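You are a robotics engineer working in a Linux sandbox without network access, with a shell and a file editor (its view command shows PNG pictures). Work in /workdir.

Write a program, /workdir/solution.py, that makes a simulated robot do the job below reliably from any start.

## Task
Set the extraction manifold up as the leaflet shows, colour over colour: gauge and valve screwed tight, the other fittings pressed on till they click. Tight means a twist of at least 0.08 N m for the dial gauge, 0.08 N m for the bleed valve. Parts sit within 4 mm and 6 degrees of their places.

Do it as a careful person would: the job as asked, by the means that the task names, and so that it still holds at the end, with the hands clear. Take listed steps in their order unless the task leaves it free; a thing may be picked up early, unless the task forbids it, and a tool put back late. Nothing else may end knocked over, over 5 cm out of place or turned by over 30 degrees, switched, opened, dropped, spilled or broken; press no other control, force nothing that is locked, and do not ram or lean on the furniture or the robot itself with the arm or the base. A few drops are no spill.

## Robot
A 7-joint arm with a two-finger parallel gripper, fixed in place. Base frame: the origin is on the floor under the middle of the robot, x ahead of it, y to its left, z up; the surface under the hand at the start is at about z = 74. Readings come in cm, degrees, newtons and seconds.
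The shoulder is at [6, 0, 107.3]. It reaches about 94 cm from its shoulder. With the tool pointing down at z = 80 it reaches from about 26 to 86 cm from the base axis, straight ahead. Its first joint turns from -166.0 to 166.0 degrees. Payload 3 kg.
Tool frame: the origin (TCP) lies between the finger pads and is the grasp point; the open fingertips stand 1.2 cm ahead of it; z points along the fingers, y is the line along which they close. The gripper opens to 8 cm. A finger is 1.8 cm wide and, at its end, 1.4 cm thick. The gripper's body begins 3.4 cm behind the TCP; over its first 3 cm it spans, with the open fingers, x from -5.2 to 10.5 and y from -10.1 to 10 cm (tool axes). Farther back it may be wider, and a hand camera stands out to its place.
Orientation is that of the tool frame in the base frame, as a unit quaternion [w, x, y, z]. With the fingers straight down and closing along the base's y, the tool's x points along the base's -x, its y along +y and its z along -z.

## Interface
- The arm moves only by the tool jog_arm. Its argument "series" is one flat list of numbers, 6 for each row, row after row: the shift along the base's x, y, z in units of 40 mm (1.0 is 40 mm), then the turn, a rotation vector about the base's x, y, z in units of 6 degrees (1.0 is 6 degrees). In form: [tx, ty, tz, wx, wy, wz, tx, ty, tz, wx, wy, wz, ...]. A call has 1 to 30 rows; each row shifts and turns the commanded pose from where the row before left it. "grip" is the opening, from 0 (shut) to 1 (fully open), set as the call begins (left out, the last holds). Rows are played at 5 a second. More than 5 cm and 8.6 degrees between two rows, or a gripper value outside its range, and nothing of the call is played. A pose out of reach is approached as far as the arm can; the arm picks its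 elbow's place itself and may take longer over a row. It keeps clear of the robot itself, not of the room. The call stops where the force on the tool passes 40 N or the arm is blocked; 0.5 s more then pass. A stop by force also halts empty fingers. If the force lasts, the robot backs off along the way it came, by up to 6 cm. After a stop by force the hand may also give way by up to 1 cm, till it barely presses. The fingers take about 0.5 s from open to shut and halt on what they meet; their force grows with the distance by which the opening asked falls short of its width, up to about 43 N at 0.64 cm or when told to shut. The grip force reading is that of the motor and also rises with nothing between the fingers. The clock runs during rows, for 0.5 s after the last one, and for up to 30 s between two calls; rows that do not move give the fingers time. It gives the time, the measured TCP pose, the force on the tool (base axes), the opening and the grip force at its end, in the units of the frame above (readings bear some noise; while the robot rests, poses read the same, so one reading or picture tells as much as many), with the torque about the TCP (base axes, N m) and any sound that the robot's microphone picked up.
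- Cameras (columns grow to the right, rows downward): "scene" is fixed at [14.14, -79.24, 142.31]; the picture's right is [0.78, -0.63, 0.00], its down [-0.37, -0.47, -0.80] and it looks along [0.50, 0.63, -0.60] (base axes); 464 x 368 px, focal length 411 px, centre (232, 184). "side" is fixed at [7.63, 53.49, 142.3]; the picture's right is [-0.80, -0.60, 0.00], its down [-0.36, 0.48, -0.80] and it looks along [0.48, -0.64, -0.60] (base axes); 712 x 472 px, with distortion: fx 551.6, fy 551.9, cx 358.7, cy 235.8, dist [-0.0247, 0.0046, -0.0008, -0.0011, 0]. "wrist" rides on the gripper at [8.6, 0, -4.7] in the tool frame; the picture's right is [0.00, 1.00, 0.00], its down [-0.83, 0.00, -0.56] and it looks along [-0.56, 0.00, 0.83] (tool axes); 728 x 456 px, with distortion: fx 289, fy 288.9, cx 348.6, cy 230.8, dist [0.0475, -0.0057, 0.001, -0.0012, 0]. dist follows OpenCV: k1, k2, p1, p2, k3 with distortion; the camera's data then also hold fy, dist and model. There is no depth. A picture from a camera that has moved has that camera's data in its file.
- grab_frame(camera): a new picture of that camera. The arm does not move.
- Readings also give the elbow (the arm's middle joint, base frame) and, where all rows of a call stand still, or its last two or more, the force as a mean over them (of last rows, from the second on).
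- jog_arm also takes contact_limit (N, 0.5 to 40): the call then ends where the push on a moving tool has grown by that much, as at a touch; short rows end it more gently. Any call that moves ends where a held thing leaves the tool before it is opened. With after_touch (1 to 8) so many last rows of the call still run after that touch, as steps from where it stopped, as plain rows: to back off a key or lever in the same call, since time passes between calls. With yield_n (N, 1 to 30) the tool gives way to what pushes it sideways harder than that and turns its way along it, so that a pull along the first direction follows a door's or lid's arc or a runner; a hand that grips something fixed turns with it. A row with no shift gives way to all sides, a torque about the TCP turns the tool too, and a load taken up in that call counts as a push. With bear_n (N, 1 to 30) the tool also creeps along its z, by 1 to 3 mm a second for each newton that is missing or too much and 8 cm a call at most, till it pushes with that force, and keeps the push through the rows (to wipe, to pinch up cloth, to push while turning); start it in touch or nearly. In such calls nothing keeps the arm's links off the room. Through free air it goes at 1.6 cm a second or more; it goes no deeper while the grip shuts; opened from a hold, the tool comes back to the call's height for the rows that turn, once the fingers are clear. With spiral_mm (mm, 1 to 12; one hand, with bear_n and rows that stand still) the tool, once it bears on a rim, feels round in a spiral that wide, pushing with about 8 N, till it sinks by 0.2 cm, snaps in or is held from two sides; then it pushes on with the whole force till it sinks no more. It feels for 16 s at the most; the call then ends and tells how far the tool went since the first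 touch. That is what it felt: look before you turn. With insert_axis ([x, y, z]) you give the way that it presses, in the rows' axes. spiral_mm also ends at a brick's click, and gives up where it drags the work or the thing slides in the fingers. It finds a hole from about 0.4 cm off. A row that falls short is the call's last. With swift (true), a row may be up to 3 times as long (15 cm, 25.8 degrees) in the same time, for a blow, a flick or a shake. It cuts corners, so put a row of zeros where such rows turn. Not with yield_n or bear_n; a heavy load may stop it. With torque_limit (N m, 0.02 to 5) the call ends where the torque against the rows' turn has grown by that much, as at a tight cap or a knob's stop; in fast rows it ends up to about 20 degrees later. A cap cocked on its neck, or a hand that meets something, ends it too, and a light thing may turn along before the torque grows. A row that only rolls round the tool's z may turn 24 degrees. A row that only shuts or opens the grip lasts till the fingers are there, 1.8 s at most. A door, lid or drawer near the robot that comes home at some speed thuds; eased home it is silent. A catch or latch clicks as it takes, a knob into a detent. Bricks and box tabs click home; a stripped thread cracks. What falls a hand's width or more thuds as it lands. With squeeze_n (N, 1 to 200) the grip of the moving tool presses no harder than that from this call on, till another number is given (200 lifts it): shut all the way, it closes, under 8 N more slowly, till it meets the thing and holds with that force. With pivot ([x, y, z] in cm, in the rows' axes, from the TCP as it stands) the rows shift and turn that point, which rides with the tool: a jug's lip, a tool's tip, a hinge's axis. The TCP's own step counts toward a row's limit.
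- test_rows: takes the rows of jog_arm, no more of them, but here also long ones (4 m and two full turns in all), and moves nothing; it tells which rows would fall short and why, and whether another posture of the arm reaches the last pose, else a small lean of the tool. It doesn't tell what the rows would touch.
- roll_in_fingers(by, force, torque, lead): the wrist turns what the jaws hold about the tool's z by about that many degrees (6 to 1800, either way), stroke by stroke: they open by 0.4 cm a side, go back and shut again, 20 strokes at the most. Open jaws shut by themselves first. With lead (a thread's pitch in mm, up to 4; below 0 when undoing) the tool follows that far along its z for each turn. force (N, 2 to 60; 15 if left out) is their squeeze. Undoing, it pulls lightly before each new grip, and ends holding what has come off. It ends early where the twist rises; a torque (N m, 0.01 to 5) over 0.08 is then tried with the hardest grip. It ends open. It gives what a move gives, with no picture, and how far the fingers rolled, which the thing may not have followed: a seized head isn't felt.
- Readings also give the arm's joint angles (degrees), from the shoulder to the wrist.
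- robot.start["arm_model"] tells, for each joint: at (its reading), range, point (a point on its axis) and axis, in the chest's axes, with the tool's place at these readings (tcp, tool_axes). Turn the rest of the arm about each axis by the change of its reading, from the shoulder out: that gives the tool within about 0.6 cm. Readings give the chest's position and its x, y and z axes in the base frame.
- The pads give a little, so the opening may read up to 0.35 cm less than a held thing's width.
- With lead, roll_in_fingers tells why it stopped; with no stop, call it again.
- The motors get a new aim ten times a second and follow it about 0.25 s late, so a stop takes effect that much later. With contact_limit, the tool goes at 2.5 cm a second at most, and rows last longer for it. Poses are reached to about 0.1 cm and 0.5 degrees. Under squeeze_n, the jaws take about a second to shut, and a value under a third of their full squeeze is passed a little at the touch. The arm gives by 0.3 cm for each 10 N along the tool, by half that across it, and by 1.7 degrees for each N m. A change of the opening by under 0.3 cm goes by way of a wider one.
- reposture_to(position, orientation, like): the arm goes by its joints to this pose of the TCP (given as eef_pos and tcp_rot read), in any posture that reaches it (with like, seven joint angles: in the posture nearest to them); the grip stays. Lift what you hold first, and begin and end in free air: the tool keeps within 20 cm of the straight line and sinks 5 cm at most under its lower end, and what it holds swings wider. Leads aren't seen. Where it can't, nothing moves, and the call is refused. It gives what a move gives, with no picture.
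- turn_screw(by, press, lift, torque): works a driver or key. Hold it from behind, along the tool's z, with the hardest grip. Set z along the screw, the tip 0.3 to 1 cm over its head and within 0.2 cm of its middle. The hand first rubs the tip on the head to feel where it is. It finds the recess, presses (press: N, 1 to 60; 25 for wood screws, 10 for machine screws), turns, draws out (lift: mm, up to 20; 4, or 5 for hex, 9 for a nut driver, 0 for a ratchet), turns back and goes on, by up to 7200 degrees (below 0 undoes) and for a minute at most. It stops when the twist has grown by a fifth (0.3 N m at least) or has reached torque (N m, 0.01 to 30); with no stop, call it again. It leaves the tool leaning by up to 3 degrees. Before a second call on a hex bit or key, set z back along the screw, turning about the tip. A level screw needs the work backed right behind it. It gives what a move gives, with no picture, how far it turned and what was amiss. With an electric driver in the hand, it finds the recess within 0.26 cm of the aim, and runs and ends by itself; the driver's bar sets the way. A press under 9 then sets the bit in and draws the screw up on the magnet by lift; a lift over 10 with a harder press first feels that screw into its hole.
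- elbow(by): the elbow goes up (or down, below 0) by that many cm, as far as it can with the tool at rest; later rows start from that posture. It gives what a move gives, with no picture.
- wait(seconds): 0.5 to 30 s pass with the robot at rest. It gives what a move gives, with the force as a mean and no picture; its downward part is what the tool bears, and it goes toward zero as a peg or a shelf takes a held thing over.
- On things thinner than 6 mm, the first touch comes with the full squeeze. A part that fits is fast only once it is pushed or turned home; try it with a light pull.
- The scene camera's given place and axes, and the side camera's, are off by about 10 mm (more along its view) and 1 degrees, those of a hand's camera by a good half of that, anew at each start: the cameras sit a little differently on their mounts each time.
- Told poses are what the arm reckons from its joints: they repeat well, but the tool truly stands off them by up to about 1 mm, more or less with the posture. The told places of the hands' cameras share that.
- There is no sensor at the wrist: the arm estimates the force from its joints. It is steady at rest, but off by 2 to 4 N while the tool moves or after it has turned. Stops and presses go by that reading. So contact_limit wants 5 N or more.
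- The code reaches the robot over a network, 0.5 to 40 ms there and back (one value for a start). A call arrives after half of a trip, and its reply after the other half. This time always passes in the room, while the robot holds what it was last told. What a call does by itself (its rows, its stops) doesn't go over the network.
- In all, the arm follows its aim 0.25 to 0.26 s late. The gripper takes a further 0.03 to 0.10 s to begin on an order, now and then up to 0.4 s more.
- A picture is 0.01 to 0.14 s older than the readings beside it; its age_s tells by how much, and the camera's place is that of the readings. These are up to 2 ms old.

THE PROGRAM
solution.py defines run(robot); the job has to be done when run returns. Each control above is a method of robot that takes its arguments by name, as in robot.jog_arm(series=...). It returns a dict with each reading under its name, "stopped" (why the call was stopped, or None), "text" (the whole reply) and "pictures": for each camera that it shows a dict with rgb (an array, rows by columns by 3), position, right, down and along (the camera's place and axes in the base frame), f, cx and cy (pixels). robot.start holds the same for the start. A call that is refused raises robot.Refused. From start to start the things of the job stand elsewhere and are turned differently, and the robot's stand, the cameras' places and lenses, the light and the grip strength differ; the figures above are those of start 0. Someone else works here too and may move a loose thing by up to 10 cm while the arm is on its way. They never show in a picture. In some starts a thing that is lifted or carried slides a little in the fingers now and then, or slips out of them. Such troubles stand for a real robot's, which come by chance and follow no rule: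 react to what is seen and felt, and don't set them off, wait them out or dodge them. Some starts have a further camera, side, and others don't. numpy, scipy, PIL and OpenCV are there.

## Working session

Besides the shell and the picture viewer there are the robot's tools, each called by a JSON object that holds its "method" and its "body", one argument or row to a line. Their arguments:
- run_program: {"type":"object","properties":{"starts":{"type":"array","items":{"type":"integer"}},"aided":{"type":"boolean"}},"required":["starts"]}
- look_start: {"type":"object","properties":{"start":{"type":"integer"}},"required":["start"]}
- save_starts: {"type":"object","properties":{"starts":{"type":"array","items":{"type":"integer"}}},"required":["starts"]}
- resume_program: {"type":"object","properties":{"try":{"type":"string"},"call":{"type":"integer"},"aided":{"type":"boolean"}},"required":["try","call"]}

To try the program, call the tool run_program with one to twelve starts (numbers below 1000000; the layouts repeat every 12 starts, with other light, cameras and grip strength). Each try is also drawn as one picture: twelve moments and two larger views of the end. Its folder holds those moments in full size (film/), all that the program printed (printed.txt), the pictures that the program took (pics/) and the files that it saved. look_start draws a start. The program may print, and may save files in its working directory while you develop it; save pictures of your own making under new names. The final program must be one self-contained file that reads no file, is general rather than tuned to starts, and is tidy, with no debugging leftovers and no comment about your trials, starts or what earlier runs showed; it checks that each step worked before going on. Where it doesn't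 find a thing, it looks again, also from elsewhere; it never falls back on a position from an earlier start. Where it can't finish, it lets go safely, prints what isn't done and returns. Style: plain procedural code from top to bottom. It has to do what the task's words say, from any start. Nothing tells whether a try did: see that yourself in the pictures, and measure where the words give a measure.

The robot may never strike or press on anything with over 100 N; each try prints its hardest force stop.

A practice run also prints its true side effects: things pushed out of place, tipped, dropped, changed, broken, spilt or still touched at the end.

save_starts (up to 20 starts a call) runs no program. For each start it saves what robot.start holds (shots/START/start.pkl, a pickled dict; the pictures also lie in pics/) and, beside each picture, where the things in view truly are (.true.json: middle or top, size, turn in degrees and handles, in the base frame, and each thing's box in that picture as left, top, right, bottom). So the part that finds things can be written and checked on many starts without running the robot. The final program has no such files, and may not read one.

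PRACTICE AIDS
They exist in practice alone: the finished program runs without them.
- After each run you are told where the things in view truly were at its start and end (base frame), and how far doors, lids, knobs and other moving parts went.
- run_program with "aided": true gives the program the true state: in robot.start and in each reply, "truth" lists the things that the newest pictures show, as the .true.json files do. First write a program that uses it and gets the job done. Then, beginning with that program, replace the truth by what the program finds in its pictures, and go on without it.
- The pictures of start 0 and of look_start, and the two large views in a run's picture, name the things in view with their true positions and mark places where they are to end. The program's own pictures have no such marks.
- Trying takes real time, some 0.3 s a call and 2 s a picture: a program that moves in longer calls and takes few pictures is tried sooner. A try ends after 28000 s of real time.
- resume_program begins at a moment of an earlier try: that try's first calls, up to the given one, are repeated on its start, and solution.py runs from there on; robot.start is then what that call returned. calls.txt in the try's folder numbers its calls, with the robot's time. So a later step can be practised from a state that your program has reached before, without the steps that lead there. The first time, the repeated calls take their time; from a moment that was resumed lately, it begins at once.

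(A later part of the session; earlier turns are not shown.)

```bash
cd /workdir && cat src/g_look.py src/g_stray.py
```

```text
# ---------------------------------------------------------------- finding things

ON_BENCH = (1, 1, 0.1, 0.15, 0.15, 4)
IN_SLOT = (0.3, 0.3, 0.05, 2, 2, 3)
BORNE_OUT, FAINT = 0.45, 0.2
OUTLOOKS = [pose((x, y, z), DOWN) for x, y, z in
            ((46, -24, 105), (62, -24, 105), (60, 12, 105), (40, 6, 104), (34, -34, 104), (48, -6, 112))]


def look():
    picture = arm.robot.grab_frame(camera="wrist")["pictures"]["wrist"]
    view = make_view(picture, arm.opening)
    if arm.held:
        arm.held.pose = tool_of(view) @ arm.hold
    return view


def look_from(tool, **options):
    travel(within_reach(tool), **options)
    return look()


def look_down_from(tool, **options):
    return look_from(raised(tool, max(0, aloft(tool)[2, 3] - tool[2, 3])), **options)


def riders(thing):
    """Everything that rests on or in the thing, directly or not."""
    direct = [other for other in world.things if other.base is thing]
    return direct + [rider for other in direct for rider in riders(other)]


def base_of(thing):
    return base_of(thing.base) if thing.base else thing


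def put(thing, where):
    """Gives the thing a new pose; what rests on it goes along."""
    shift = where if thing.pose is None else where @ inverse(thing.pose)
    for rider in riders(thing):
        rider.pose = where @ rider.slot if rider.pose is None else shift @ rider.pose
    thing.pose = where


def contents(thing):
    """The parts that stand in a tray or stand: they say more about its place than its own grey edges."""
    return riders(thing) if thing.name in ("tray", "stand") else []


def solids_of(thing):
    if thing.name == "gasket" and thing.base is None and thing is not arm.held:
        return np.array(LYING_GASKET)  # its lower edges are lost in its shadow
    if thing.astray:
        return bare(thing, None).solids
    rows = [thing.solids]
    for part in contents(thing):
        rows.append(part.solids + np.r_[0, part.slot[:3, 3], part.slot[2, 3], 0, 0, 0, 0])
        if part.name.endswith("cartridge"):  # it leans in its hole
            rows[-1][:, 8] = 0
    return np.vstack(rows)


def colour_share(part, view, where):
    """How much the picture shows the part's colour, if the part were at this pose."""
    _, x, y, z0, z1, radius, _, paint, _ = next(s for s in part.solids if PAINTS[int(s[7])] in COLOURS)
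    points = block((x - radius / 2, x + radius / 2), (y - radius / 2, y + radius / 2), (z0, z1), 0.3)
    return sample(likeness(view, PAINTS[int(paint)]), pixels_of(view, apply(where, points))[None]).mean()


def sort_by_colour(thing, view, where):
    """Reads from the picture which colour stands in which slot of a tray or stand at this pose."""
    for kind in ("stopcock", "tube", "cartridge"):
        parts = [part for part in contents(thing) if part.name.endswith(kind)]
        slots = [part.slot for part in parts]
        shares = [colour_share(part, view, where @ slot) for part in parts for slot in slots]
        shares = np.reshape(shares, (len(parts), len(parts))) + 0.1 * np.eye(len(parts))
        for i, j in zip(*linear_sum_assignment(-shares)):
            if i != j:
                parts[i].slot, parts[i].pose = slots[j], None if thing.pose is None else thing.pose @ slots[j]


def fitted(thing, view, where, slack=None, reaches=(10, 6, 4, 3, 2)):
    """The thing's pose near where, as the picture shows it, and how well the picture bears that out."""
    trial = make_thing(thing.name, solids_of(thing), where, thing.slack if slack is None else slack)
    groups = fit([trial], [view], others(thing, *contents(thing)), reaches)
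    return trial.pose, support_of(groups[0]) if groups else 0


def seen(thing, view, slack=None, least=BORNE_OUT):
    """Tells whether the picture shows the thing about where it is expected, and refines its pose."""
    where, support = fitted(thing, view, thing.pose, slack)
    if support > BORNE_OUT:
        put(thing, where)
    return support > least


def candidates(thing, view):
    """The places in the picture where the thing may stand, facing the robot more or less."""
    camera = camera_of(view)
    ahead = camera[:2, 3] + 22 * camera[:2, 2] / max(np.linalg.norm(camera[:2, 2]), 0.3)
    area = np.maximum(ahead - 36, (24, -60)), np.minimum(ahead + 36, (100, 45))
    level = world.level if thing.base is None else thing.pose[2, 3]
    mask = uncovered(view, [fingers_in(view)] + others(base_of(thing), *riders(base_of(thing))))
    solids = solids_of(thing).copy()
    if contents(thing):
        solids[np.isin(solids[:, 7], [PAINTS.index(c) for c in COLOURS]), 7] = PAINTS.index("colour")
    marks = marks_of([make_thing(thing.name, solids, thing.lean)])
    found = search(view, marks, level, area, range(-165, -14, 3), mask)
    found = [where @ thing.lean for score, where in found if score > 0.2]
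    return [where for where in found if sample(mask, pixels_of(view, apply(where, solids[:, 1:4]))[None]).mean() > 0.75]


def spotted(thing, view):
    """Searches the whole picture for the thing. What it rests on is taken to have moved with it."""
    fits, places = [], candidates(thing, view)
    if contents(thing):  # the rows look much the same when shifted by one slot
        places += [where @ pose((shift, 0, 0)) for where in places[:1] for shift in (-4.4, 4.4)]
    for where in places:
        sort_by_colour(thing, view, where)
        fits.append(fitted(thing, view, where))
    where, support = max(fits, key=lambda result: result[1], default=(None, 0))
    if support > BORNE_OUT + 0.1:
        base = base_of(thing)
        sort_by_colour(thing, view, where)
        put(base, where if base is thing else where @ inverse(thing.pose) @ base.pose)
    return support > BORNE_OUT + 0.1


def views_round(thing):
    """Pictures of the bench from one place after another, beginning near where the thing was last."""
    last = thing.near if thing.pose is None else thing.pose[:3, 3]
    near = OUTLOOKS[0][:2, 3] if last is None else last[:2] - (12, 0)
    for outlook in sorted(OUTLOOKS, key=lambda m: np.linalg.norm(m[:2, 3] - near)):
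        yield look_down_from(outlook)


def search_bench(thing):
    for view in views_round(thing):
        if spotted(thing, view):
            return view
    raise Trouble(f"the {thing.name} is nowhere to be seen")


def stays(thing, view):
    """Finds a big thing anew, from elsewhere if need be. Tells whether it is still where it was."""
    before = thing.pose
    if not (seen(thing, view) or spotted(thing, view)):
        search_bench(thing)
    return close(before, thing.pose, 0.8, 4)


def aimed_at(point, yaw, lean, distance):
    """The tool pose, in a thing's frame, from which the camera looks at this point."""
    camera = hand_pose((0, 0, 0), yaw, lean) @ TOLD_MOUNT
    return hand_pose(np.subtract(point, camera[:3, 3] + distance * camera[:3, 2]), yaw, lean)


def calibrated(lid):
    """Finds where the camera really sits on the hand, from pictures of the lid taken from several sides."""
    rig.correction, lid.slack = np.eye(4), (2, 2, 2, 2, 2, 4)
    views = [search_bench(lid)]
    start = lid.pose = flat_pose(*lid.pose[:2, 3], world.level, yaw_of(lid.pose))
    lid.slack = (2, 2, 0.5, 0.3, 0.3, 4)
    fit([lid], views, reaches=(16, 10, 6, 3), calibrate=True)
    for yaw, lean, distance in ((0, 0, 26), (-55, 12, 23), (0, 22, 25), (55, -5, 21), (100, -20, 21), (90, 15, 23)):
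        view = look_from(start @ aimed_at((0, -1, 3.8), yaw, lean, distance))
        where, support = fitted(lid, view, lid.pose, (1, 1, 1, 1, 1, 2), (16, 10, 6, 3, 2))
        if support < BORNE_OUT:
            return False
        view.offset = inverse(camera_of(view)) @ lid.pose @ inverse(where) @ camera_of(view)
        views.append(view)
        fit([lid], views, reaches=(3, 2), calibrate=True)
    if any(np.linalg.norm(view.offset[:3, 3]) > 0.15 for view in views):
        return False
    lid.slack, world.level = ON_BENCH, lid.pose[2, 3]
    return True


def survey(lid):
    """Calibrates the camera and finds everything that stands on the bench."""
    if not any(calibrated(lid) for _ in range(3)):
        raise Trouble("the camera could not be calibrated")
    for outlook in OUTLOOKS[1:4] + OUTLOOKS:
        missing = [thing for thing in world.things if thing.pose is None and thing.base is None]
        if not missing:
            return
        view = look_from(outlook)
        for thing in missing:
            spotted(thing, view)
    missing = [thing.name for thing in world.things if thing.pose is None and thing.base is None]
    if missing:
        raise Trouble(f"not found: {', '.join(missing)}")


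# ---------------------------------------------------------------- finding a part that has fallen

ASTRAY = (0.15, 0.15, 0.15, 3, 3, 3)
ALIKE = [{"brass", "yellow", "label"}, {"black", "shade", "vague"}]


def bare(part, where, slack=ASTRAY):
    """The part with all its edges in use, as it shows when nothing holds it. Glass glints like steel."""
    solids = part.solids[~np.isin(part.solids[:, 7], [PAINTS.index("shade"), PAINTS.index("vague")])]
    glass = solids[:, 7] == PAINTS.index("glass")
    solids[glass, 5:7] -= 0.02
    solids[glass, 7], solids[:, 8] = PAINTS.index("steel"), 1
    return make_thing(part.name, solids, where, slack)


def marked_middle(part):
    """The middle and the size of what bears the part's mark."""
    s = part.solids[part.solids[:, 7] == PAINTS.index(part.mark)]
    areas = (s[:, 5] + s[:, 6]) * (s[:, 4] - s[:, 3])
    return np.average(np.c_[s[:, 1:3], s[:, 3:5].mean(1)], 0, areas), areas.sum()


def depth_of(view, rays, part):
    """How far the rays go till they meet the fingers, the bench or anything but the part."""
    eye = camera_of(view)[:3, 3]
    bench = (world.level - eye[2]) / np.minimum(rays[:, 2], -1e-3)
    return np.minimum(bench, cast([fingers_in(view)] + others(part), eye, rays)[0])


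def stray_marks(part, view):
    """Points where the picture shows the paint that marks the part, and nothing else that is known has it."""
    alike = next((group for group in ALIKE if part.mark in group), {part.mark})
    leaflet = [thing for thing in others() if thing.name == "leaflet"]
    free = uncovered(view, others(part), alike) * uncovered(view, leaflet + [fingers_in(view)])
    marked = (likeness(view, part.mark) > (0.85 if part.mark == "black" else 0.5)) * cv2.erode(free, np.ones((5, 5)))
    count, labels = cv2.connectedComponents(cv2.dilate(marked.astype(np.uint8), np.ones((7, 7))))
    points, eye = [], camera_of(view)[:3, 3]
    for label in range(1, count):
        pixels = np.argwhere((labels == label) & (marked > 0))[:, ::-1]
        ray = rays_of(view, pixels.mean(0))
        depth = depth_of(view, ray, part)[0] - 0.8
        point = eye + ray[0] * depth
        if 0.15 < len(pixels) * (depth / view.focal[0]) ** 2 / marked_middle(part)[1] < 4 and 5 < depth < 60:
            points += [point] * bool(25 < point[0] < 95 and -70 < point[1] < 50)
    return points


def patch_of(part, view, point):
    """The rays round the point, how far each goes, and how much its pixel looks like each paint of the part."""
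    eye = camera_of(view)[:3, 3]
    size = 1 + np.linalg.norm(corners_of(bare(part, np.eye(4))) - marked_middle(part)[0], axis=2).max()
    steps = np.linspace(-size, size, 100) * view.focal[0] / np.linalg.norm(point - eye)
    pixels = pixels_of(view, point) + np.stack(np.meshgrid(steps, steps), -1)
    rays, looks = rays_of(view, pixels), np.zeros((len(PAINTS), 100 * 100))
    for paint in np.unique(bare(part, None).solids[:, 7]).astype(int):
        looks[paint] = sample(likeness(view, PAINTS[paint]) - 0.4, pixels).ravel()
    return Record(eye=eye, rays=rays, depth=depth_of(view, rays, part), looks=looks * (size / 50) ** 2)


def agreement(thing, patches):
    """By how much the area that the thing would cover looks like it."""
    total = 0
    for patch in patches:
        depth, paint, _ = cast([thing], patch.eye, patch.rays)
        covered = np.flatnonzero(depth < patch.depth)
        total += patch.looks[paint[covered], covered].sum()
    return total


def likeliest(part, views, point):
    """The pose, turned any way, that suits the pictures best with the part's mark at the point, and its support."""
    patches = [patch_of(part, view, point) for view in views]
    lever = "stopcock" in part.name
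    turns = [turn("z", bearing) @ turn("y", tilt) @ turn("z", spin)
             for tilt in (0, 45, 68, 90, 115, 140, 180) for bearing in range(-180, 180, 15)
             for spin in ((0, 180) if lever and tilt % 180 else (0,)) if lever or tilt % 180 or bearing == -90]
    trials = [bare(part, pose(point, rot) @ pose(-marked_middle(part)[0]), (0.4, 0.4, 0.4, 10, 10, 10))
              for rot in turns]
    results = []
    for trial in sorted(trials, key=lambda trial: -agreement(trial, patches))[:10]:
        groups = fit([trial], views, others(part), (8, 5, 3, 2))
        support = sum(map(support_of, groups)) / len(views)
        results.append((agreement(trial, patches) * (0.5 + support), support, trial.pose))
    return max(results, key=lambda result: result[0])[:0:-1]


def lever_turn(part, view):
    """By how much the picture shows a stopcock turned from its pose."""
    patch = patch_of(part, view, apply(part.pose, marked_middle(part)[0]))
    return max(range(-180, 180, 5), key=lambda spin: agreement(bare(part, spun(part.pose, spin)), [patch])
               - 0.03 * (spin != 0))


def viewpoints(part, point):
    """Tool poses all round from which the camera has the point in sight, each as near as there is room."""
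    tools = []
    for yaw in range(-210, 120, 30):
        for distance, lean in ((16, -10), (22, -15), (29, -20), (36, -20)):
            tool = flat_pose(*point) @ aimed_at((0, 0, 0), yaw, lean, distance)
            eye = (tool @ TOLD_MOUNT)[:3, 3]
            in_sight = cast(others(part), eye, (point - eye)[None] / distance)[0][0] > distance - 0.5
            if in_sight and room_at(tool, 8, part) > 1.5:
                tools.append((distance + abs(heading(tool) - heading(arm.aim)) / 30, tool))
                break
    return [tool for _, tool in sorted(tools, key=lambda entry: entry[0])]


def inspected(part, point):
    """Looks closely at a mark from two sides. Tells whether it is the part, and notes the part's pose."""
    views, across, crossing = [], np.zeros((3, 3)), np.zeros(3)
    for tool in viewpoints(part, point)[:7]:
        if views and abs(wrap(heading(tool) - heading(tool_of(views[0])))) < 55:
            continue
        view = look_from(tool, grip=1)
        marks = [mark for mark in stray_marks(part, view) if np.linalg.norm(mark - point) < 4]
        if not marks and not views:
            return False
        if not marks:
            continue
        point = min(marks, key=lambda mark: np.linalg.norm(mark - point))
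        ray = rays_of(view, pixels_of(view, point))[0]
        across += np.eye(3) - np.outer(ray, ray)
        crossing += (np.eye(3) - np.outer(ray, ray)) @ point
        views.append(view)
        if len(views) == 2:
            where, support = likeliest(part, views, np.linalg.solve(across, crossing))
            part.pose = where if support > 0.3 else None
            return part.pose is not None
    return False


def find_stray(part):
    """Searches round the place where a small part was last, and then all over the bench."""
    part.near = np.r_[part.pose[:2, 3], world.level] if part.near is None else part.near
    part.base, part.pose, part.astray = None, None, True
    aims = (flat_pose(*part.near) @ aimed_at((0, 0, 0), yaw, -20, 34) for yaw in (-90, 0, 90))
    tried = []
    for view in chain((look_down_from(tool, grip=1) for tool in aims), views_round(part)):
        for point in sorted(stray_marks(part, view), key=lambda point: np.linalg.norm(point - part.near))[:3]:
            if sum(np.linalg.norm(point - other) < 2.5 for other in tried) < 2:
                tried.append(point)
                if inspected(part, point):
                    return
    raise Trouble(f"the {part.name} is nowhere to be seen")
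```

```bash
cd /workdir && cat src/h_job.py
```

```text
# ---------------------------------------------------------------- the steps of the leaflet

def add(name, solids, mark=None, base=None, slot=(0, 0, 0)):
    """mark: the paint by which a small part is found if it goes astray; base, slot: where it stands at first."""
    thing = make_thing(name, solids, None, IN_SLOT if base else ON_BENCH)
    thing.mark, thing.base, thing.slot = mark, base, pose(slot)
    world.things.append(thing)
    return thing


def holds_at(point, width, yaws, leans=(0, 7, 14, 21)):
    """Grasps on an upright part that is so thick between the fingers, the plainest first."""
    return [Record(pose=hand_pose(point, yaw, lean), width=width) for lean in leans for yaw in yaws]


def make_step(part, way, holder, seat, depth, grasps, play, neck=None, ends=None, squeeze=200):
    """seat: the part's place in its holder's frame; depth: how far it goes in on the way there.
    play: by how much the fingers open wider than the part, to take it and to let it go.
    neck: the point of its axis at which a small part is taken when it lies.
    ends, for a round part: the ways that the hand may be turned on the holder."""
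    return Record(part=part, way=way, holder=holder, seat=pose(seat), depth=depth, grasps=grasps, play=play, neck=neck,
                  ends=ends, squeeze=squeeze, point=grasps[0].pose[:3, 3], big=part.base is None, misses=[])


def leaflet_steps():
    """Lists the things on the bench, and what is to be done with them in the leaflet's order."""
    lid, rack, gasket, tank = add("lid", LID), add("rack", RACK), add("gasket", GASKET), add("tank", TANK)
    tray, stand, leaflet = add("tray", TRAY), add("stand", STAND), add("leaflet", LEAFLET)
    leaflet.lean = pose(rot=turn("x", -LEAFLET_LEAN))
    leaflet.slack = slack_about(leaflet.lean, (1, 1, 0.2, 1, 0.2, 4))
    any_way, outward = (0, 90, -90, 45, -45), (0, 20, -20, 40, -40)

    steps = [make_step(rack, lower, tank, (0, 0, 1.0), 10.4, holds_at((0, 1.35, 8.7), 0.99, (90, -90)), (2.4, 1.4))]
    for colour, x in zip(("red", "green", "blue", "yellow"), (-6.6, -2.2, 2.2, 6.6)):
        part = add(f"{colour} tube", tube(colour), colour, stand, (x, 2.4, 0.6))
        steps.append(make_step(part, drop_in, rack, (ROW_X[colour], ROW_Y, 0.35), 4.3,
                               holds_at((0, 0, 8.2), 1.56, outward), (1.25, 0.35), 7.9, (0,), squeeze=20))
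    steps.append(make_step(gasket, hook_over, tank, (0, 0, 10.8), 0.6, holds_at((2.5, -5.0, 1.8), 1.21, (90,)),
                           (2.2, 1.2)))
    steps.append(make_step(lid, hook_in, gasket, (0, 0, -1.6), 2.65, holds_at((-0.25, 0.95, 5.35), 0.99, (90, -90)),
                           (0.9, 0.6)))
    steps.append(make_step(add("gauge", GAUGE, "black", tray, (-7.8, 2.7, 1.2)), screw, lid, (-7.2, 2.8, 3.8), 0.8,
                           holds_at((0, 0, 3.1), 4.05, any_way, (0,)), (1.45, 1.45), 2.9, outward, squeeze=30))
    steps.append(make_step(add("valve", VALVE, "brass", tray, (0, 2.7, 1.2)), screw, lid, (3.4, 2.8, 3.8), 0.8,
                           holds_at((0, 0, 3.5), 2.31, any_way, (0,)), (1.3, 1.3), 2.9, outward, squeeze=30))
    nipple = add("nipple", NIPPLE, "brass", tray, (4.4, 2.7, 1.2))
    nipple.slack = (0.04, 0.04, 0.03, 0.3, 0.3, 1)
    steps.append(make_step(nipple, press, lid, (8.4, 2.8, 3.9), 0.7, holds_at((0, 0, 3.1), 1.34, any_way),
                           (1.45, 0.85), 3.0, any_way))
    for name, y, x in (("left stopper", -2.7, -8.0), ("right stopper", 2.7, 8.0)):
        steps.append(make_step(add(name, STOPPER, "black", tray, (8.8, y, 1.3)), press, lid, (x, ROW_Y, 3.9), 0.7,
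                               holds_at((0, 0, 2.15), 1.12, any_way), (1.7, 0.8), 2.05, any_way))
    for colour, x in zip(COLOURS, (-8.8, -4.4, 0, 4.4)):
        part = add(f"{colour} stopcock", stopcock(colour), colour, tray, (x, -2.7, 1.3))
        part.slack = (0.3, 0.3, 0.05, 1, 1, 1)
        grasps = holds_at((0, -0.57, 3.0), 2.25, (90, -90)) + holds_at((0, 0, 3.6), 1.13, (0, 180), (0, 7))
        steps.append(make_step(part, press, lid, (ROW_X[colour], ROW_Y, 3.9), 0.7, grasps, (1.25, 0.43), 3.8))
    for colour, x in zip(COLOURS, (-6.6, -2.2, 2.2, 6.6)):
        part = add(f"{colour} cartridge", cartridge(colour), colour, stand, (x, -2.4, 0.6))
        steps.append(make_step(part, press, lid, (ROW_X[colour], ROW_Y, 7.2), 0.7, holds_at((0, 0, 5.6), 1.45, outward),
                               (1.85, 1.55), 5.2, (90, -90)))
    return steps


# ---------------------------------------------------------------- choosing a grasp

ALL_ROUND = sorted(range(-165, 181, 15), key=abs)
LEANS = (-40, -35, -25, -15, 0, 15, 22)


def upright(thing, point):
    """The thing's pose, set upright about one of its points."""
    return flat_pose(*apply(thing.pose, point), yaw_of(thing.pose)) @ pose(np.negative(point))


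def rest_of(step):
    """The part's pose where it rests. A slight tilt is the picture's own error."""
    return upright(step.part, step.point) if tilt_of(step.part.pose) < 8 else step.part.pose


def seat_of(step, spin=0):
    return spun(upright(step.holder, step.seat[:3, 3]) @ step.seat, spin)


def slant(grasp):
    """The angle between the fingers and the part's axis."""
    return 180 - tilt_of(grasp)


def slanted(grasp):
    return slant(grasp) > 27


def shortfall(step, grasp):
    """How far above its seat a tube is let go: the hand has no room to go deeper."""
    return 0 if step.way is not drop_in else 2.2 if slanted(grasp) else 0.45


def best_spin(step, grasp, width):
    """The turn of the part in its seat that leaves the hand enough room, or else the most, and that room."""
    yaw = np.degrees(np.arctan2(-grasp[1, 1], -grasp[0, 1]))
    ends = ALL_ROUND if slanted(grasp) and not step.big else step.ends
    spins = [end - yaw for end in ends] if ends else [0]
    lift = 2.2 * slanted(grasp) * (step.way is drop_in)
    rooms = [min(0.3, room_at(raised(seat_of(step, spin) @ grasp, lift), width + step.play[1], step.part))
             for spin in spins]
    best = int(np.argmax(rooms - 0.1 * np.linspace(0, 1, len(rooms))))
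    return spins[best], rooms[best]


def level_grasps(step):
    """Grasps on a part that lies or stands on its head. The fingers close level and across it, and reach as low
    as they can. Those that point most nearly along the part come first."""
    part, width, grasps = step.part, step.grasps[-1].width, []
    point, axis = apply(part.pose, (0, 0, step.neck)), part.pose[:3, 2]
    lowest = max(point[2], apply(part.pose, (0, 0, step.neck / 2))[2]) - 0.3
    for yaw in (0, 180) if tilt_of(part.pose) < 160 else range(0, 360, 30):
        for lean in LEANS:
            tool = pose(point, turn("z", np.degrees(np.arctan2(axis[1], axis[0])) + yaw) @ turn("y", -lean) @ DOWN)
            tips = apply(tool, finger_points(width + step.play[0]))
            lift = 0
            while clearance(tips + (0, 0, lift), part) < 0.1 and tips[:, 2].min() + lift < lowest:
                lift += 0.04
            grasps.append(Record(pose=inverse(part.pose) @ raised(tool, lift), width=width))
    return sorted(grasps, key=lambda grasp: slant(grasp.pose))


def best_grasp(step):
    """The plainest grasp that leaves enough room at both ends of the way, or else the one that leaves most.
    A grasp that has missed before comes last."""
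    where, stands = rest_of(step), step.big or tilt_of(step.part.pose) < 30
    grasps = step.grasps if stands else level_grasps(step)
    best, most = None, -np.inf
    for rank, grasp in enumerate(grasps):
        room = room_at(where @ grasp.pose, grasp.width + step.play[0], step.part)
        merit = min(0.3, room) if stands else 3 * min(0.08, room)
        merit -= 0.015 * rank + 0.5 * sum(close(where @ grasp.pose, miss, 0.6, 4) for miss in step.misses)
        if merit + 0.3 > most:
            merit += max(-0.5, best_spin(step, grasp.pose, grasp.width)[1] if slant(grasp.pose) < 78 else -1)
            best, most = (grasp, merit) if merit > most else (best, most)
    return best


# ---------------------------------------------------------------- picking a part up

HOVER = 4.5


def still_there(step, view):
    """Finds the part anew. Tells whether it is still where it was."""
    part, before = step.part, step.part.pose
    if step.big:
        return stays(part, view)
    if part.base:
        sort_by_colour(part.base, view, part.base.pose)
        if not seen(part.base, view):
            spotted(part.base, view)
    if seen(part, view, None if part.base else ASTRAY, FAINT if part.base else 0.3):
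        if not step.ends and tilt_of(part.pose) < 30 and abs(lever_turn(part, view)) > 10:
            part.pose = spun(part.pose, lever_turn(part, view))
        return close(before, part.pose, 0.8, 10)
    if not part.base or stays(part.base, view):
        find_stray(part)
    return False


def pick(step):
    part = step.part
    for _ in range(5):
        grasp = best_grasp(step)
        grip = (grasp.width + step.play[0]) / 8
        if ((part.astray or still_there(step, look_down_from(rest_of(step) @ grasp.pose, grip=grip)))
                and still_there(step, look_from(raised(rest_of(step) @ grasp.pose, HOVER), grip=grip))):
            break
    else:
        raise Trouble(f"the {part.name} does not stay in one place")
    if tilt_of(part.pose) > 30:
        grasp = best_grasp(step)
    target = rest_of(step) @ grasp.pose
    step.misses.append(target)
    travel(raised(target, HOVER - 1))
    if move(target, pace=1, contact_limit=10) and arm.pose[2, 3] > target[2, 3] + 0.2 or not close(arm.pose, target, 0.35, 2):
        raise Trouble(f"the fingers did not get round the {part.name}")
    lag = step_pose(difference(target, arm.pose) * (1, 0, 1, 0, 1, 0))
    set_fingers(0, step.squeeze)
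    if abs(arm.opening - grasp.width) > 0.25:
        found = arm.opening
        set_fingers(8 * grip)
        if not step.big and found < 0.5:
            find_stray(part)
        raise Trouble(f"the fingers closed to {found} cm, which is not the {part.name}")
    step.misses.pop()
    arm.held, arm.width, arm.hold, arm.source = part, arm.opening, inverse(grasp.pose @ lag), (part.base, part.pose)
    part.base, part.astray = None, part.astray and slanted(grasp.pose)
    move(raised(target, 3), pace=1.5)
    check_hold(step, look())
    move(raised(target, 8), pace=2.5)


def check_hold(step, view):
    """Measures how the part sits in the fingers: it may have slid, swivelled or twisted between them.
    On a small part, slight changes are the picture's own error."""
    part, tool = arm.held, tool_of(view)
    if not step.big and not step.ends:
        arm.hold = pose((0, np.sign(arm.hold[1, 3]) * (arm.opening - arm.width) / 2, 0)) @ arm.hold
        arm.width, part.pose = arm.opening, tool @ arm.hold
    square = pose(rot=turn("y", np.degrees(np.arctan2(-arm.hold[0, 2], -arm.hold[2, 2]))))
    hold = inverse(square) @ arm.hold
    slack = slack_about(hold, (0.3, 0.05, 0.2, 0.5, 4, 3) if step.big else (0.06, 0.1, 0.4, 0.05, 2, 3))
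    where, support = fitted(part, view, part.pose, slack)
    if support < 0.55:
        for slide in 0.5, 1.0, -0.5:
            other, better = fitted(part, view, part.pose @ pose((0, 0, -slide)), slack)
            if better > max(support + 0.2, 0.6):
                where, support = other, better
    if support > BORNE_OUT:
        change = difference(np.eye(4), inverse(tool @ square) @ where @ inverse(hold))
        if not step.big:
            change[abs(change) < (0.2, np.inf, 0.17, np.inf, 3, 2.5)] = 0
        arm.hold = square @ step_pose(change) @ hold
        part.pose = tool @ arm.hold
    if not step.big and not step.ends and abs(lever_turn(part, view)) > 5:
        part.pose = spun(part.pose, lever_turn(part, view))
        arm.hold = spun(inverse(tool) @ part.pose, difference(part.pose, fitted(part, view, part.pose, slack)[0])[5])
        part.pose = tool @ arm.hold


# ---------------------------------------------------------------- bringing it to its place

def sharpness(thing, tool, view):
    """How well a picture from this tool pose would tell the thing's place, in the worst direction."""
    view = Record(**{**vars(view), "told": tool @ TOLD_MOUNT})
    load = make_thing("load", arm.held.solids, tool @ arm.hold)
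    edges = visible_edges(view, thing, others(arm.held) + [load])
    if len(edges.points) < 10:
        return 0
    slopes = edge_errors(edges)[1][:, [0, 1, 5]] * (1, 1, 6)
    return np.linalg.eigvalsh(slopes.T @ slopes)[0]


def clear_sight(thing, above, view):
    """A tool pose near above from which the load does not hide the thing."""
    shifts = [thing.pose[:3, :3] @ (x, y, z) for x in (0, 8) for y in range(-24, 13, 4) for z in (0, 6, 12)]
    tools = [pose(shift) @ above for shift in shifts]
    tools = [tool for tool in tools if np.hypot(*tool[:2, 3]) > 34 and overreach(tool) < 0]
    return max(tools, key=lambda tool: sharpness(thing, tool, view), default=above)


def bring(step):
    """Holds the part just above its seat, and returns the seat as a close picture shows it."""
    landmark = next((rider for rider in riders(step.holder) if rider.name == "rack"), step.holder)
    view = look()
    for _ in range(4):
        aslant, spin = slanted(inverse(arm.hold)), best_spin(step, inverse(arm.hold), arm.width)[0]
        above = aloft(seat_of(step) @ hand_pose(step.point) if aslant else seat_of(step, spin) @ inverse(arm.hold))
        if not stays(landmark, look_from(clear_sight(landmark, above, view) if step.big else above)):
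            continue
        view = look_from(raised(seat_of(step, spin) @ inverse(arm.hold), step.depth + 1.2))
        check_hold(step, view)
        if step.big:
            seen(step.holder, view, (0.1, 0.1, 0.03, 0.1, 0.1, 0.4))
        if step.big or aslant or stays(landmark, view):
            return seat_of(step, spin)
    raise Trouble(f"the {step.holder.name} does not stay in one place")


def sink(step, seat, force, beyond):
    """Lowers the part toward its seat till it meets something. Returns how far above the seat it is then."""
    target = seat @ inverse(arm.hold)
    travel(raised(target, step.depth + 0.4))
    move(raised(target, -beyond), pace=0.4 if step.depth > 2 else 0.2, contact_limit=force)
    return arm.held.pose[2, 3] - seat[2, 3]


def feel_in(step, seat, force, beyond):
    """Lowers the part into the opening. Where it meets the rim, it tries beside that point, chiefly in the
    direction in which a part can slide between the fingers. Returns how far above the seat it ends."""
    axes = turn("z", yaw_of(seat @ inverse(arm.hold)))
    pitch = 0.18 if step.big else 0.25
    for shift in ((0, 0), (1, 0), (-1, 0), (0, 0.8), (0, -0.8), (2, 0), (-2, 0), *np.multiply(CORNERS, (1, 0.8))):
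        height = sink(step, pose(axes @ (*shift, 0) * pitch) @ seat, force, beyond)
        if height < min(step.depth - 0.22, 0.75 + max(0, -beyond)) or "snap" in arm.told:
            return height
    raise Trouble(f"the {step.part.name} does not go into its place")


def let_go(step, base):
    part, arm.held = arm.held, None
    part.base = base
    set_fingers(arm.width + step.play[1])
    move(raised(arm.aim, HOVER), pace=1.5)


def lower(step, seat):
    feel_in(step, seat, 15, 0.25)
    let_go(step, step.holder)


def tipped(seat, corner, outward, height, tilts):
    """The tool pose that holds the part tipped down toward its front right corner."""
    tilt = pose(corner, turn("y", tilts[0]) @ turn("x", tilts[1])) @ pose(np.negative(corner))
    return seat @ pose((outward[0], -outward[1], height)) @ tilt @ inverse(arm.hold)


def hook_over(step, seat):
    """The gasket's lip has only 1 mm to spare round the tank, so it is hooked over one corner first,
    drawn up against the two walls there, and then laid flat."""
    corner = (10.6, -5.35, 0)
    travel(tipped(seat, corner, (0.4, 0.4), 1.2, (1.5, 3)))
    for outward, height, tilts in ((0.4, 0.15, (1.5, 3)), (-0.25, 0.15, (1.5, 3)), (-0.25, 0.25, (0, 0))):
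        move(tipped(seat, corner, (outward, outward), height, tilts), pace=0.2, contact_limit=12)
    middle = arm.held.pose @ pose((0.12, -0.12, 0)) @ inverse(arm.hold)
    move(middle, raised(middle, -0.4), pace=0.1, contact_limit=8)
    if arm.held.pose[2, 3] - seat[2, 3] > 0.4:
        raise Trouble("the gasket does not go over the rim")
    let_go(step, step.holder)


def hook_in(step, seat):
    """The lid's legs have as little to spare inside the tank. One leg goes in and is drawn to the end wall,
    then the second; both are drawn to the front wall, and then the other two clear the back."""
    corner = (8.9, -3.65, 0)
    travel(tipped(seat, corner, (-0.35, -0.35), 3.2, (3.5, 9)))
    for outward, tilts in (((-0.35, -0.35), (3.5, 9)), ((0.17, -0.35), (3.5, 9)), ((0.17, -0.35), (0, 9)),
                           ((0.05, 0.25), (0, 9)), ((0.05, 0.3), (0, 0))):
        move(tipped(seat, corner, outward, 1.7, tilts), pace=0.2, contact_limit=14)
    move(tipped(seat, corner, (0, 0.1), 1.0, (0, 0)), pace=0.2, contact_limit=14)
    move(tipped(seat, corner, (0, 0.1), -0.25, (0, 0)), pace=0.3, contact_limit=15)
    if arm.held.pose[2, 3] - seat[2, 3] > 0.4:
        raise Trouble("the lid does not go into the tank")
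    let_go(step, step.holder)


def drop_in(step, seat):
    feel_in(step, seat, 13, -shortfall(step, inverse(arm.hold)))
    let_go(step, step.holder)


def press(step, seat):
    height = feel_in(step, seat, 14, 0.5)
    if "snap" not in arm.told:
        move(raised(arm.pose, -1.0), pace=0.15, contact_limit=25)
    if "snap" not in arm.told:
        raise Trouble(f"the {step.part.name} did not click, {height:.2f} cm above its seat")
    move(raised(arm.pose, 0.03))
    let_go(step, step.holder)


def screw(step, seat):
    feel_in(step, seat, 8, 0.0)
    part, arm.held = arm.held, None
    part.base, part.pose = step.holder, seat
    for _ in range(3):
        note(arm.robot.roll_in_fingers(by=1800, force=15, torque=0.12, lead=1.0))
        arm.aim = arm.pose
        if "rose to the torque" in arm.told:
            break
    else:
        raise Trouble(f"the {part.name} does not get tight")
    move(raised(arm.aim, HOVER), pace=1.5)


# ---------------------------------------------------------------- taking a part anew

def set_in(step, seat):
    """Stands the part loosely in its place, from where it can be taken with a better grasp."""
    feel_in(step, seat, 7, -0.3)
    let_go(step, None)
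    step.part.pose, step.part.astray = raised(seat_of(step) if step.ends else seat, 0.2), True


def set_down(step, tool, base=None):
    travel(raised(tool, 3))
    move(tool, pace=0.4, contact_limit=8)
    let_go(step, base)


def lay_down(step):
    """Lays the part on the freest spot of the bench, as flat as the hand allows, its top away from the robot."""
    spots = block((44, 64), (-40, 24), (world.level + 2,) * 2, 4)
    spot = max(spots, key=lambda p: min(17, gap(p[None], others(step.part))) - np.hypot(p[0] - 50, p[1] + 8) / 30)
    choices = []
    for yaw in range(0, 360, 30):
        for lean in range(-45, 46, 5):
            tool = pose(spot, turn("z", yaw) @ turn("y", -lean) @ DOWN)
            where = tool @ arm.hold
            ends = [apply(where, (x, y, z))[2] - radius * np.sin(np.radians(tilt_of(where)))
                    for _, x, y, z0, z1, radius, *_ in step.part.solids for z in (z0, z1)]
            touch = world.level - min(ends)
            hand = np.r_[apply(tool, HAND)[:, 2] - 0.85, apply(tool, finger_points(arm.width))[:, 2] - 0.1]
            lift = max(touch, world.level - hand.min())
            cost = abs(tilt_of(where) - 90) / 15 + lift - touch + abs(np.arctan2(where[1, 2], where[0, 2])) / 2
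            choices.append((cost, raised(tool, lift)))
    tools = (tool for _, tool in sorted(choices, key=lambda choice: choice[0]))
    tool = next((tool for tool in tools if room_at(tool, arm.width + step.play[1], step.part) > 0), None)
    if tool is None:
        raise Trouble(f"there is no room to lay the {step.part.name} down")
    set_down(step, tool)
    step.part.near = None
    find_stray(step.part)


# ---------------------------------------------------------------- the whole job

def in_place(step, seat):
    """Tells whether a picture shows the part in its seat."""
    part = step.part
    part.pose, part.astray = seat, False
    from_afar = step.big or slanted(inverse(arm.hold))
    view = look_from(raised(seat_of(step) @ hand_pose(step.point), 10)) if from_afar else look()
    slack = (0.3, 0.3, 0.3, 2, 2, 2) if step.big else (0.05, 0.05, 0.4, 1, 1, 3)
    shown = seen(part, view, slack, BORNE_OUT if step.big else FAINT)
    return (shown or step.way is drop_in and colour_share(part, view, seat) > 0.6) and close(seat, part.pose, 0.45, 5)


def attempt(step):
    """Takes the part to its place, or to where it can be grasped better. Tells whether the step is done."""
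    if arm.held is None:
        pick(step)
    grasp = inverse(arm.hold)
    if slant(grasp) > 78 or slant(grasp) > 60 and best_spin(step, grasp, arm.width)[1] < 0:
        lay_down(step)
        return False
    seat = bring(step)
    if slant(inverse(arm.hold)) > 3 if step.way is screw else not step.ends and not close(seat, seat_of(step), 1, 1):
        set_in(step, seat)
        return False
    step.way(step, seat)
    if in_place(step, seat):
        return True
    raise Trouble(f"the {step.part.name} is not seen in its place")


def mount(step):
    for _ in range(9):
        arm.told = ""
        try:
            if attempt(step):
                return
        except Trouble as trouble:
            print(f"Trouble: {trouble}.")
        if "snap" in arm.told or "rose to the torque" in arm.told:  # it is fast, and pulling would lift the lid
            if arm.held:
                let_go(step, step.holder)
            step.part.base, step.part.pose = step.holder, seat_of(step)
            return
        if step.part.base is step.holder:
            step.part.base, step.part.astray = None, not step.big
    raise Trouble(f"the {step.part.name} could not be put in its place")


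def run(robot):
    arm.robot = robot
    note(robot.start)
    arm.aim = arm.pose
    steps = leaflet_steps()
    try:
        survey(world.things[0])
        while steps:
            mount(steps[0])
            steps.pop(0)
    except Trouble as trouble:
        print(f"Stopped: {trouble}. Not done: {', '.join(step.part.name for step in steps)}.")
    move(within_reach(aloft(arm.aim)))
```

```bash
cd /workdir && cat dev/log.py dev/ev.py dev/lib.py dev/mk.sh dev/show.sh dev/embed.py dev/resume.py dev/sub.py; ls runs
```

```text
# ---- development logging
import time as _time, re as _re
np.set_printoptions(precision=2,suppress=True,linewidth=220)
_LOG=open('log.txt','w'); _S=Record(n=0,t=0,truth={},last={})
def L(*a): print(f'[{_S.n}|{_S.t:.0f}]',*a,file=_LOG,flush=True)
_NAMES={'manifold tank':'tank','collection rack':'rack','tank gasket':'gasket','manifold lid':'lid','dial gauge':'gauge','bleed valve':'valve','hose nipple':'nipple','port stopper':'stopper'}
class _Proxy:
    Refused=Exception
    def __init__(s,r): s.r=r; s.start=r.start; s.Refused=r.Refused
    def __getattr__(s,k):
        f=getattr(s.r,k)
        def g(**kw):
            r=f(**kw); _S.n+=1; _S.t=r.get('time',_S.t)
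            tx=r.get('text','')
            heard=_re.findall(r'heard[^\n]*',tx)
            if r.get('stopped') or heard or k=='roll_in_fingers' or 'spiral_mm' in kw: L('  ',k,r.get('stopped'),heard,'F',r.get('contact_force'),'w',r.get('grip_width'),_re.findall(r'fingers rolled[^\n]*',tx))
            if 'spiral_mm' in kw or (arm.held and abs(r.get('grip_width',arm.width)-arm.width)>0.08): L('TEXT',tx.replace('\n',' | '))
            if 'truth' in r and k=='grab_frame':
                _S.truth={}
                for t in r['truth']:
                    n=_NAMES.get(t['name'],t['name'].replace(' banded','')); _S.truth.setdefault(n,[]).append(t)
                    if n!='stopper':
                        o=_S.last.get(n)
                        if o and not (arm.held and arm.held.name==n) and np.linalg.norm(np.subtract(o['centre'],t['centre']))>0.6: L('   TRUTH',n,o['centre'],o['yaw'],'->',t['centre'],t['yaw'],t['tilt'])
                        _S.last[n]=t
            return r
        return g
def _err(thing,where):
    ts=_S.truth.get(thing.name if 'stopper' not in thing.name else 'stopper')
    if not ts: return ''
    t=min(ts,key=lambda t:np.linalg.norm(np.subtract(t['centre'],where[:3,3])))
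    c=apply(where,(0,-0.6 if 'stopcock' in thing.name else 0,t['size'][2]/2))
    return f"err {(c-t['centre'])@where[:3,:3]} yaw {wrap(yaw_of(where)-t['yaw']):.1f} tilt {tilt_of(where):.1f}/{t['tilt']}"
_fitted=fitted
def fitted(thing,view,where,*a,**k):
    p,s=_fitted(thing,view,where,*a,**k)
    if not(thing.name in ('tray','stand') and s>0.6 and np.linalg.norm(difference(where,p)[:3])<0.3): L(f'   {sys._getframe(2).f_code.co_name[:10]} fit {thing.name} {s:.2f} d',difference(where,p),_err(thing,p))
    return p,s
import sys
def _wrap(name):
    f=globals()[name]
    def g(*a,**k):
        what=getattr(getattr(a[0],'part',a[0]),'name','') if a else ''
        if name in ('mount','search_bench','calibrated'): L(name,what)
        try: r=f(*a,**k)
        except Trouble as e: L(' !',name,what,e); raise
        if name=='best_grasp': L('  grasp heading',round(heading(a[0].part.pose@r)),'lean',round(180-tilt_of(r)),'room',round(room_at(upright(a[0].part,a[0].point)@r,a[0].opening,a[0].part),2),best_spin(a[0],r))
        if name=='sink': L('  sink',round(r,2),'lateral',difference(a[1],arm.held.pose)[:2])
        if name in('hook_in','hook_over'): L('  hooked',difference(a[1],a[0].part.pose))
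        if name=='pick': L('  picked w',arm.width)
        if name=='calibrated': L('  ',r,difference(np.eye(4),rig.correction),world.level)
        return r
    globals()[name]=g
for _n in ('mount','pick','bring','sink','search_bench','calibrated','best_grasp','check_seated','hook_in','hook_over'): _wrap(_n)
_run=run
def run(robot):
    t0=_time.process_time(); _run(_Proxy(robot)); L('end cpu',_time.process_time()-t0)
import pickle as _pk
_STATES=open('states.pkl','wb')
_look=look
def look():
    v=_look()
    _pk.dump((_S.n,dict(things={t.name:(t.pose,t.slot,t.base.name if t.base else None) for t in world.things},held=arm.held.name if arm.held else None,hold=arm.hold,corr=rig.correction,gain=rig.gain,opening=arm.opening,level=world.level,truth=_S.truth)),_STATES); _STATES.flush()
    return v
import sys,re,numpy as np
L=open(f'/workdir/runs/{sys.argv[1]}/log.txt').read().splitlines(); W=int(sys.argv[2]) if len(sys.argv)>2 else 150
cur=None; sinks=0; out=[]
for l in L:
    m=re.match(r'\[(\d+)\|\d+\] mount (.*)',l)
    if m: cur=m[2]; sinks=0; continue
    show=' ! ' in l or 'thud' in l or 'pop' in l or 'crack' in l or 'left the tool' in l or '40 N' in l or ('search_bench' in l and cur) or ' * ' in l
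    if 'TEXT' in l: show=False
    if ' sink ' in l: sinks+=1; show=sinks in(2,7)
    m=re.search(r'TRUTH (.*?) \[',l)
    if m and m[1]!=cur: show=True
    m=re.search(r'(pick|bring|check_seat|stays|still_ther) fit (.*?) (\d\.\d\d) d \[(.*?)\]',l)
    if m:
        d=np.array(m[4].split(),float); s=float(m[3])
        if m[1] in('pick','bring','check_seat') and m[2]==cur and (s<0.35 or abs(d[:3]).max()>0.28 or abs(d[3:]).max()>3): show=True
        if m[1] in('stays','still_ther') and (s<0.45 or abs(d[:3]).max()>0.5): show=True
    m=re.search(r'room (-?[\d.]+)',l)
    if m and float(m[1])<-0.3: show=True
    if show: out.append(re.sub(r'\s+',' ',re.sub(r'jog_arm stopped in row \d*: the force on the tool changed.*tool got','touch',l.replace('np.float64','')))[:W]+f' <{cur}>')
print('\n'.join(out[:int(sys.argv[3]) if len(sys.argv)>3 else 14])+(f'\n..{len(out)} lines' if len(out)>14 else ''))
import glob, pickle, json, sys
_src=''.join(open(f).read() for f in sorted(glob.glob('/workdir/src/*.py')))
exec(compile(_src,'solution','exec'),globals())
np.set_printoptions(precision=3,suppress=True,linewidth=220)
def overlay(view,groups,k=2,crop=True,pad=15):
    im=np.clip(view.image[...,::-1]*1.15,0,255).astype(np.uint8)
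    im=cv2.resize(im,None,fx=k,fy=k,interpolation=cv2.INTER_CUBIC); allp=[]
    for e in groups:
        if e.view is not view: continue
        px=project(view,apply(inverse(camera_of(view))@e.thing.pose,e.points)); err=edge_errors(e)[0]; allp.append(px)
        for p,r,t in zip(px,err,e.trust):
            c=(255,0,255) if t==0 else (0,255,0) if abs(r)<0.6 else (0,255,255) if abs(r)<1.2 else (0,0,255)
            cv2.circle(im,tuple(np.round(((p+.5)*k-.5)*16).astype(int)),16,c,-1,cv2.LINE_AA,4)
    if crop and allp:
        a=np.vstack(allp); x0,y0=np.maximum((a.min(0)-pad)*k,0).astype(int); x1,y1=((a.max(0)+pad)*k).astype(int); im=im[y0:y1,x0:x1]
    return np.ascontiguousarray(im[::-1,::-1])
def sheet(ims,fn,width=1500,labels=None):
    rows=[[]]; w=0
    for i,im in enumerate(ims):
        im=np.ascontiguousarray(im[:,:width])
        if labels: cv2.putText(im,str(labels[i]),(4,16),0,0.5,(0,255,255),1)
        if w+im.shape[1]>width: rows.append([]); w=0
        rows[-1].append(im); w+=im.shape[1]
    out=[]
    for r in rows:
        h=max(i.shape[0] for i in r); c=np.zeros((h,width,3),np.uint8); x=0
        for i in r: c[:i.shape[0],x:x+i.shape[1]]=i; x+=i.shape[1]
        out.append(c)
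    cv2.imwrite(fn,np.vstack(out))
def refine_dims(groups,name_filter=None):
    """least-squares change of each solid's dims, for each model"""
    acc={}
    for e in groups:
        err,by,_=edge_errors(e); g=by[:,:3]; key=e.thing.name.split(':')[0]
        for i in np.unique(e.owners):
            m=e.owners==i; s=e.thing.solids[i]; P=e.points[m]; G=g[m]
            a=(P[:,0]-s[1])/s[5]; b=(P[:,1]-s[2])/s[6]; t=(P[:,2]-s[3])/(s[4]-s[3])
            if s[0]==1: J=np.c_[G[:,0],G[:,1],G[:,2]*(1-t),G[:,2]*t,(G[:,0]*a+G[:,1]*b)/2,0*a]
            else: J=np.c_[G[:,0],G[:,1],G[:,2]*(1-t),G[:,2]*t,G[:,0]*a/2,G[:,1]*b/2]
            acc.setdefault((key,i),[s,[],[],[]]); A=acc[(key,i)]; A[1].append(J); A[2].append(err[m]); A[3].append(e.trust[m])
    for (key,i),(s,J,r,t) in acc.items():
        if name_filter and key not in name_filter: continue
        J=np.vstack(J); r=np.concatenate(r); t=np.concatenate(t); x=np.zeros(6)
        for it in range(10):
            w=t/(1+((r+J@x)/0.7)**2)**2; x=-np.linalg.solve(J.T@(J*w[:,None])+np.eye(6)*10,J.T@(w*r))
        cur=np.r_[s[1:5],2*s[5],2*s[6]]
        print(f'{key:10s}{i:3d} {PAINTS[int(s[7])]:7s} n={len(r):4d} ok={(t>0).mean():.2f}',(cur+x).round(2),' d',x.round(2),' rms',np.sqrt((w*(r+J@x)**2).sum()/(w.sum()+1e-9)).round(2))
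def load_pic(fn):
    d=json.load(open(fn+'.json')); d['rgb']=cv2.imread(fn+'.png')[...,::-1]; return d
def states(run):
    out={}; f=open(f'runs/{run}/states.pkl','rb')
    try:
        while 1: n,s=pickle.load(f); out[n]=s
    except EOFError: return out
def restore(run,n,S=None):
    S=S or states(run); s=S[n]; fn=sorted(glob.glob(f'runs/{run}/pics/*_wrist.png'),key=lambda f:int(f.split('/')[-1].split('_')[0]))[1+list(S).index(n)][:-4]; world.things=[]; steps=leaflet_steps(); T={t.name:t for t in world.things}
    for k,(p,sl,b) in s['things'].items(): T[k].pose,T[k].slot,T[k].base=p,sl,T.get(b)
    arm.held=T.get(s['held']); arm.hold=s['hold']; rig.correction=s['corr']; rig.gain=s['gain']; world.level=s['level']
    return make_view(load_pic(fn),s['opening']),T,s['truth']
def show_fit(thing,view,slack=None,k=3,where=None,**kw):
    trial=make_thing(thing.name,solids_of(thing),thing.pose if where is None else where,thing.slack if slack is None else slack)
    g=fit([trial],[view],others(thing,*contents(thing)),**kw)
    print(thing.name,round(support_of(g[0]),2) if g else None,difference(thing.pose,trial.pose))
    return overlay(view,g,k)
#!/bin/bash
cd /workdir; cat src/*.py "$@" > solution.py
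#!/bin/bash
# usage: show.sh run  -> compact log
grep -v -e 'fit stand' -e 'survey fit' -e ' g fit lid' -e 'search_ben fit' /workdir/runs/$1/log.txt | sed -e 's/jog_arm stopped in row [0-9]*: the force on the tool changed.*tool got/touch/' -e 's/np.float64//g' -e 's/  */ /g' | cut -c1-${2:-150}
import pickle,base64,zlib,sys
run,n=sys.argv[1],int(sys.argv[2])
f=open(f'/workdir/runs/{run}/states.pkl','rb'); S={}
try:
    while 1: k,s=pickle.load(f); S[k]=s
except EOFError: pass
s=S[n]; s.pop('truth'); open('/workdir/dev/state.py','w').write("\nimport base64,zlib\n_N=%d\n_STATE=_pk.loads(zlib.decompress(base64.b64decode(%r)))\n"%(n,base64.b64encode(zlib.compress(pickle.dumps(s)))))


def resume_state(robot):
    """restores the program's world as it was at look n of a run"""
    s=_STATE; n=_N; arm.robot=_Proxy(robot); steps=leaflet_steps(); T={t.name:t for t in world.things}
    for k,(p,sl,b) in s['things'].items(): T[k].pose,T[k].slot,T[k].base=p,sl,T.get(b)
    rig.correction=s['corr']; rig.gain=s['gain']; world.level=s['level']; _S.n=n
    arm.held=T.get(s['held']); arm.hold=s['hold']
    note(arm.robot.wait(seconds=0.5)); arm.aim=arm.pose; arm.width=arm.opening
    return {st.part.name:st for st in steps},T
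def tru(name):
    look(); t=_S.truth.get(name,[{}])[0]; return t.get('centre'),t.get('yaw'),t.get('tilt')
def rest_force():
    r=arm.robot.wait(seconds=0.5); return np.array(r['contact_force']),np.array(r['moment'])
def sub(p,a,b):
    p='/workdir/'+p; s=open(p).read(); assert s.count(a)==1,(p,a,s.count(a)); open(p,'w').write(s.replace(a,b))
def between(p,a,b,new):
    p='/workdir/'+p; s=open(p).read(); i=s.index(a); j=s.index(b,i) if b else len(s); open(p,'w').write(s[:i]+new+s[j:])
002_start1
003_start0
004_start0
005_start0
006_start0
007_start0
008_start0
009_start0
010_start0
012_start10
012_start13
012_start14
012_start15
012_start16
012_start18
013_start0
013_start10
014_start0
014_start10
015_start0
015_start10
016_start0
016_start10
017_start10
018_start0
019_start1
019_start2
019_start3
019_start4
019_start5
019_start6
020_start1
020_start2
020_start3
020_start5
021_start5
022_start12
022_start13
022_start14
022_start15
022_start16
022_start17
022_start18
022_start19
022_start20
022_start21
022_start22
022_start23
023_start12
```

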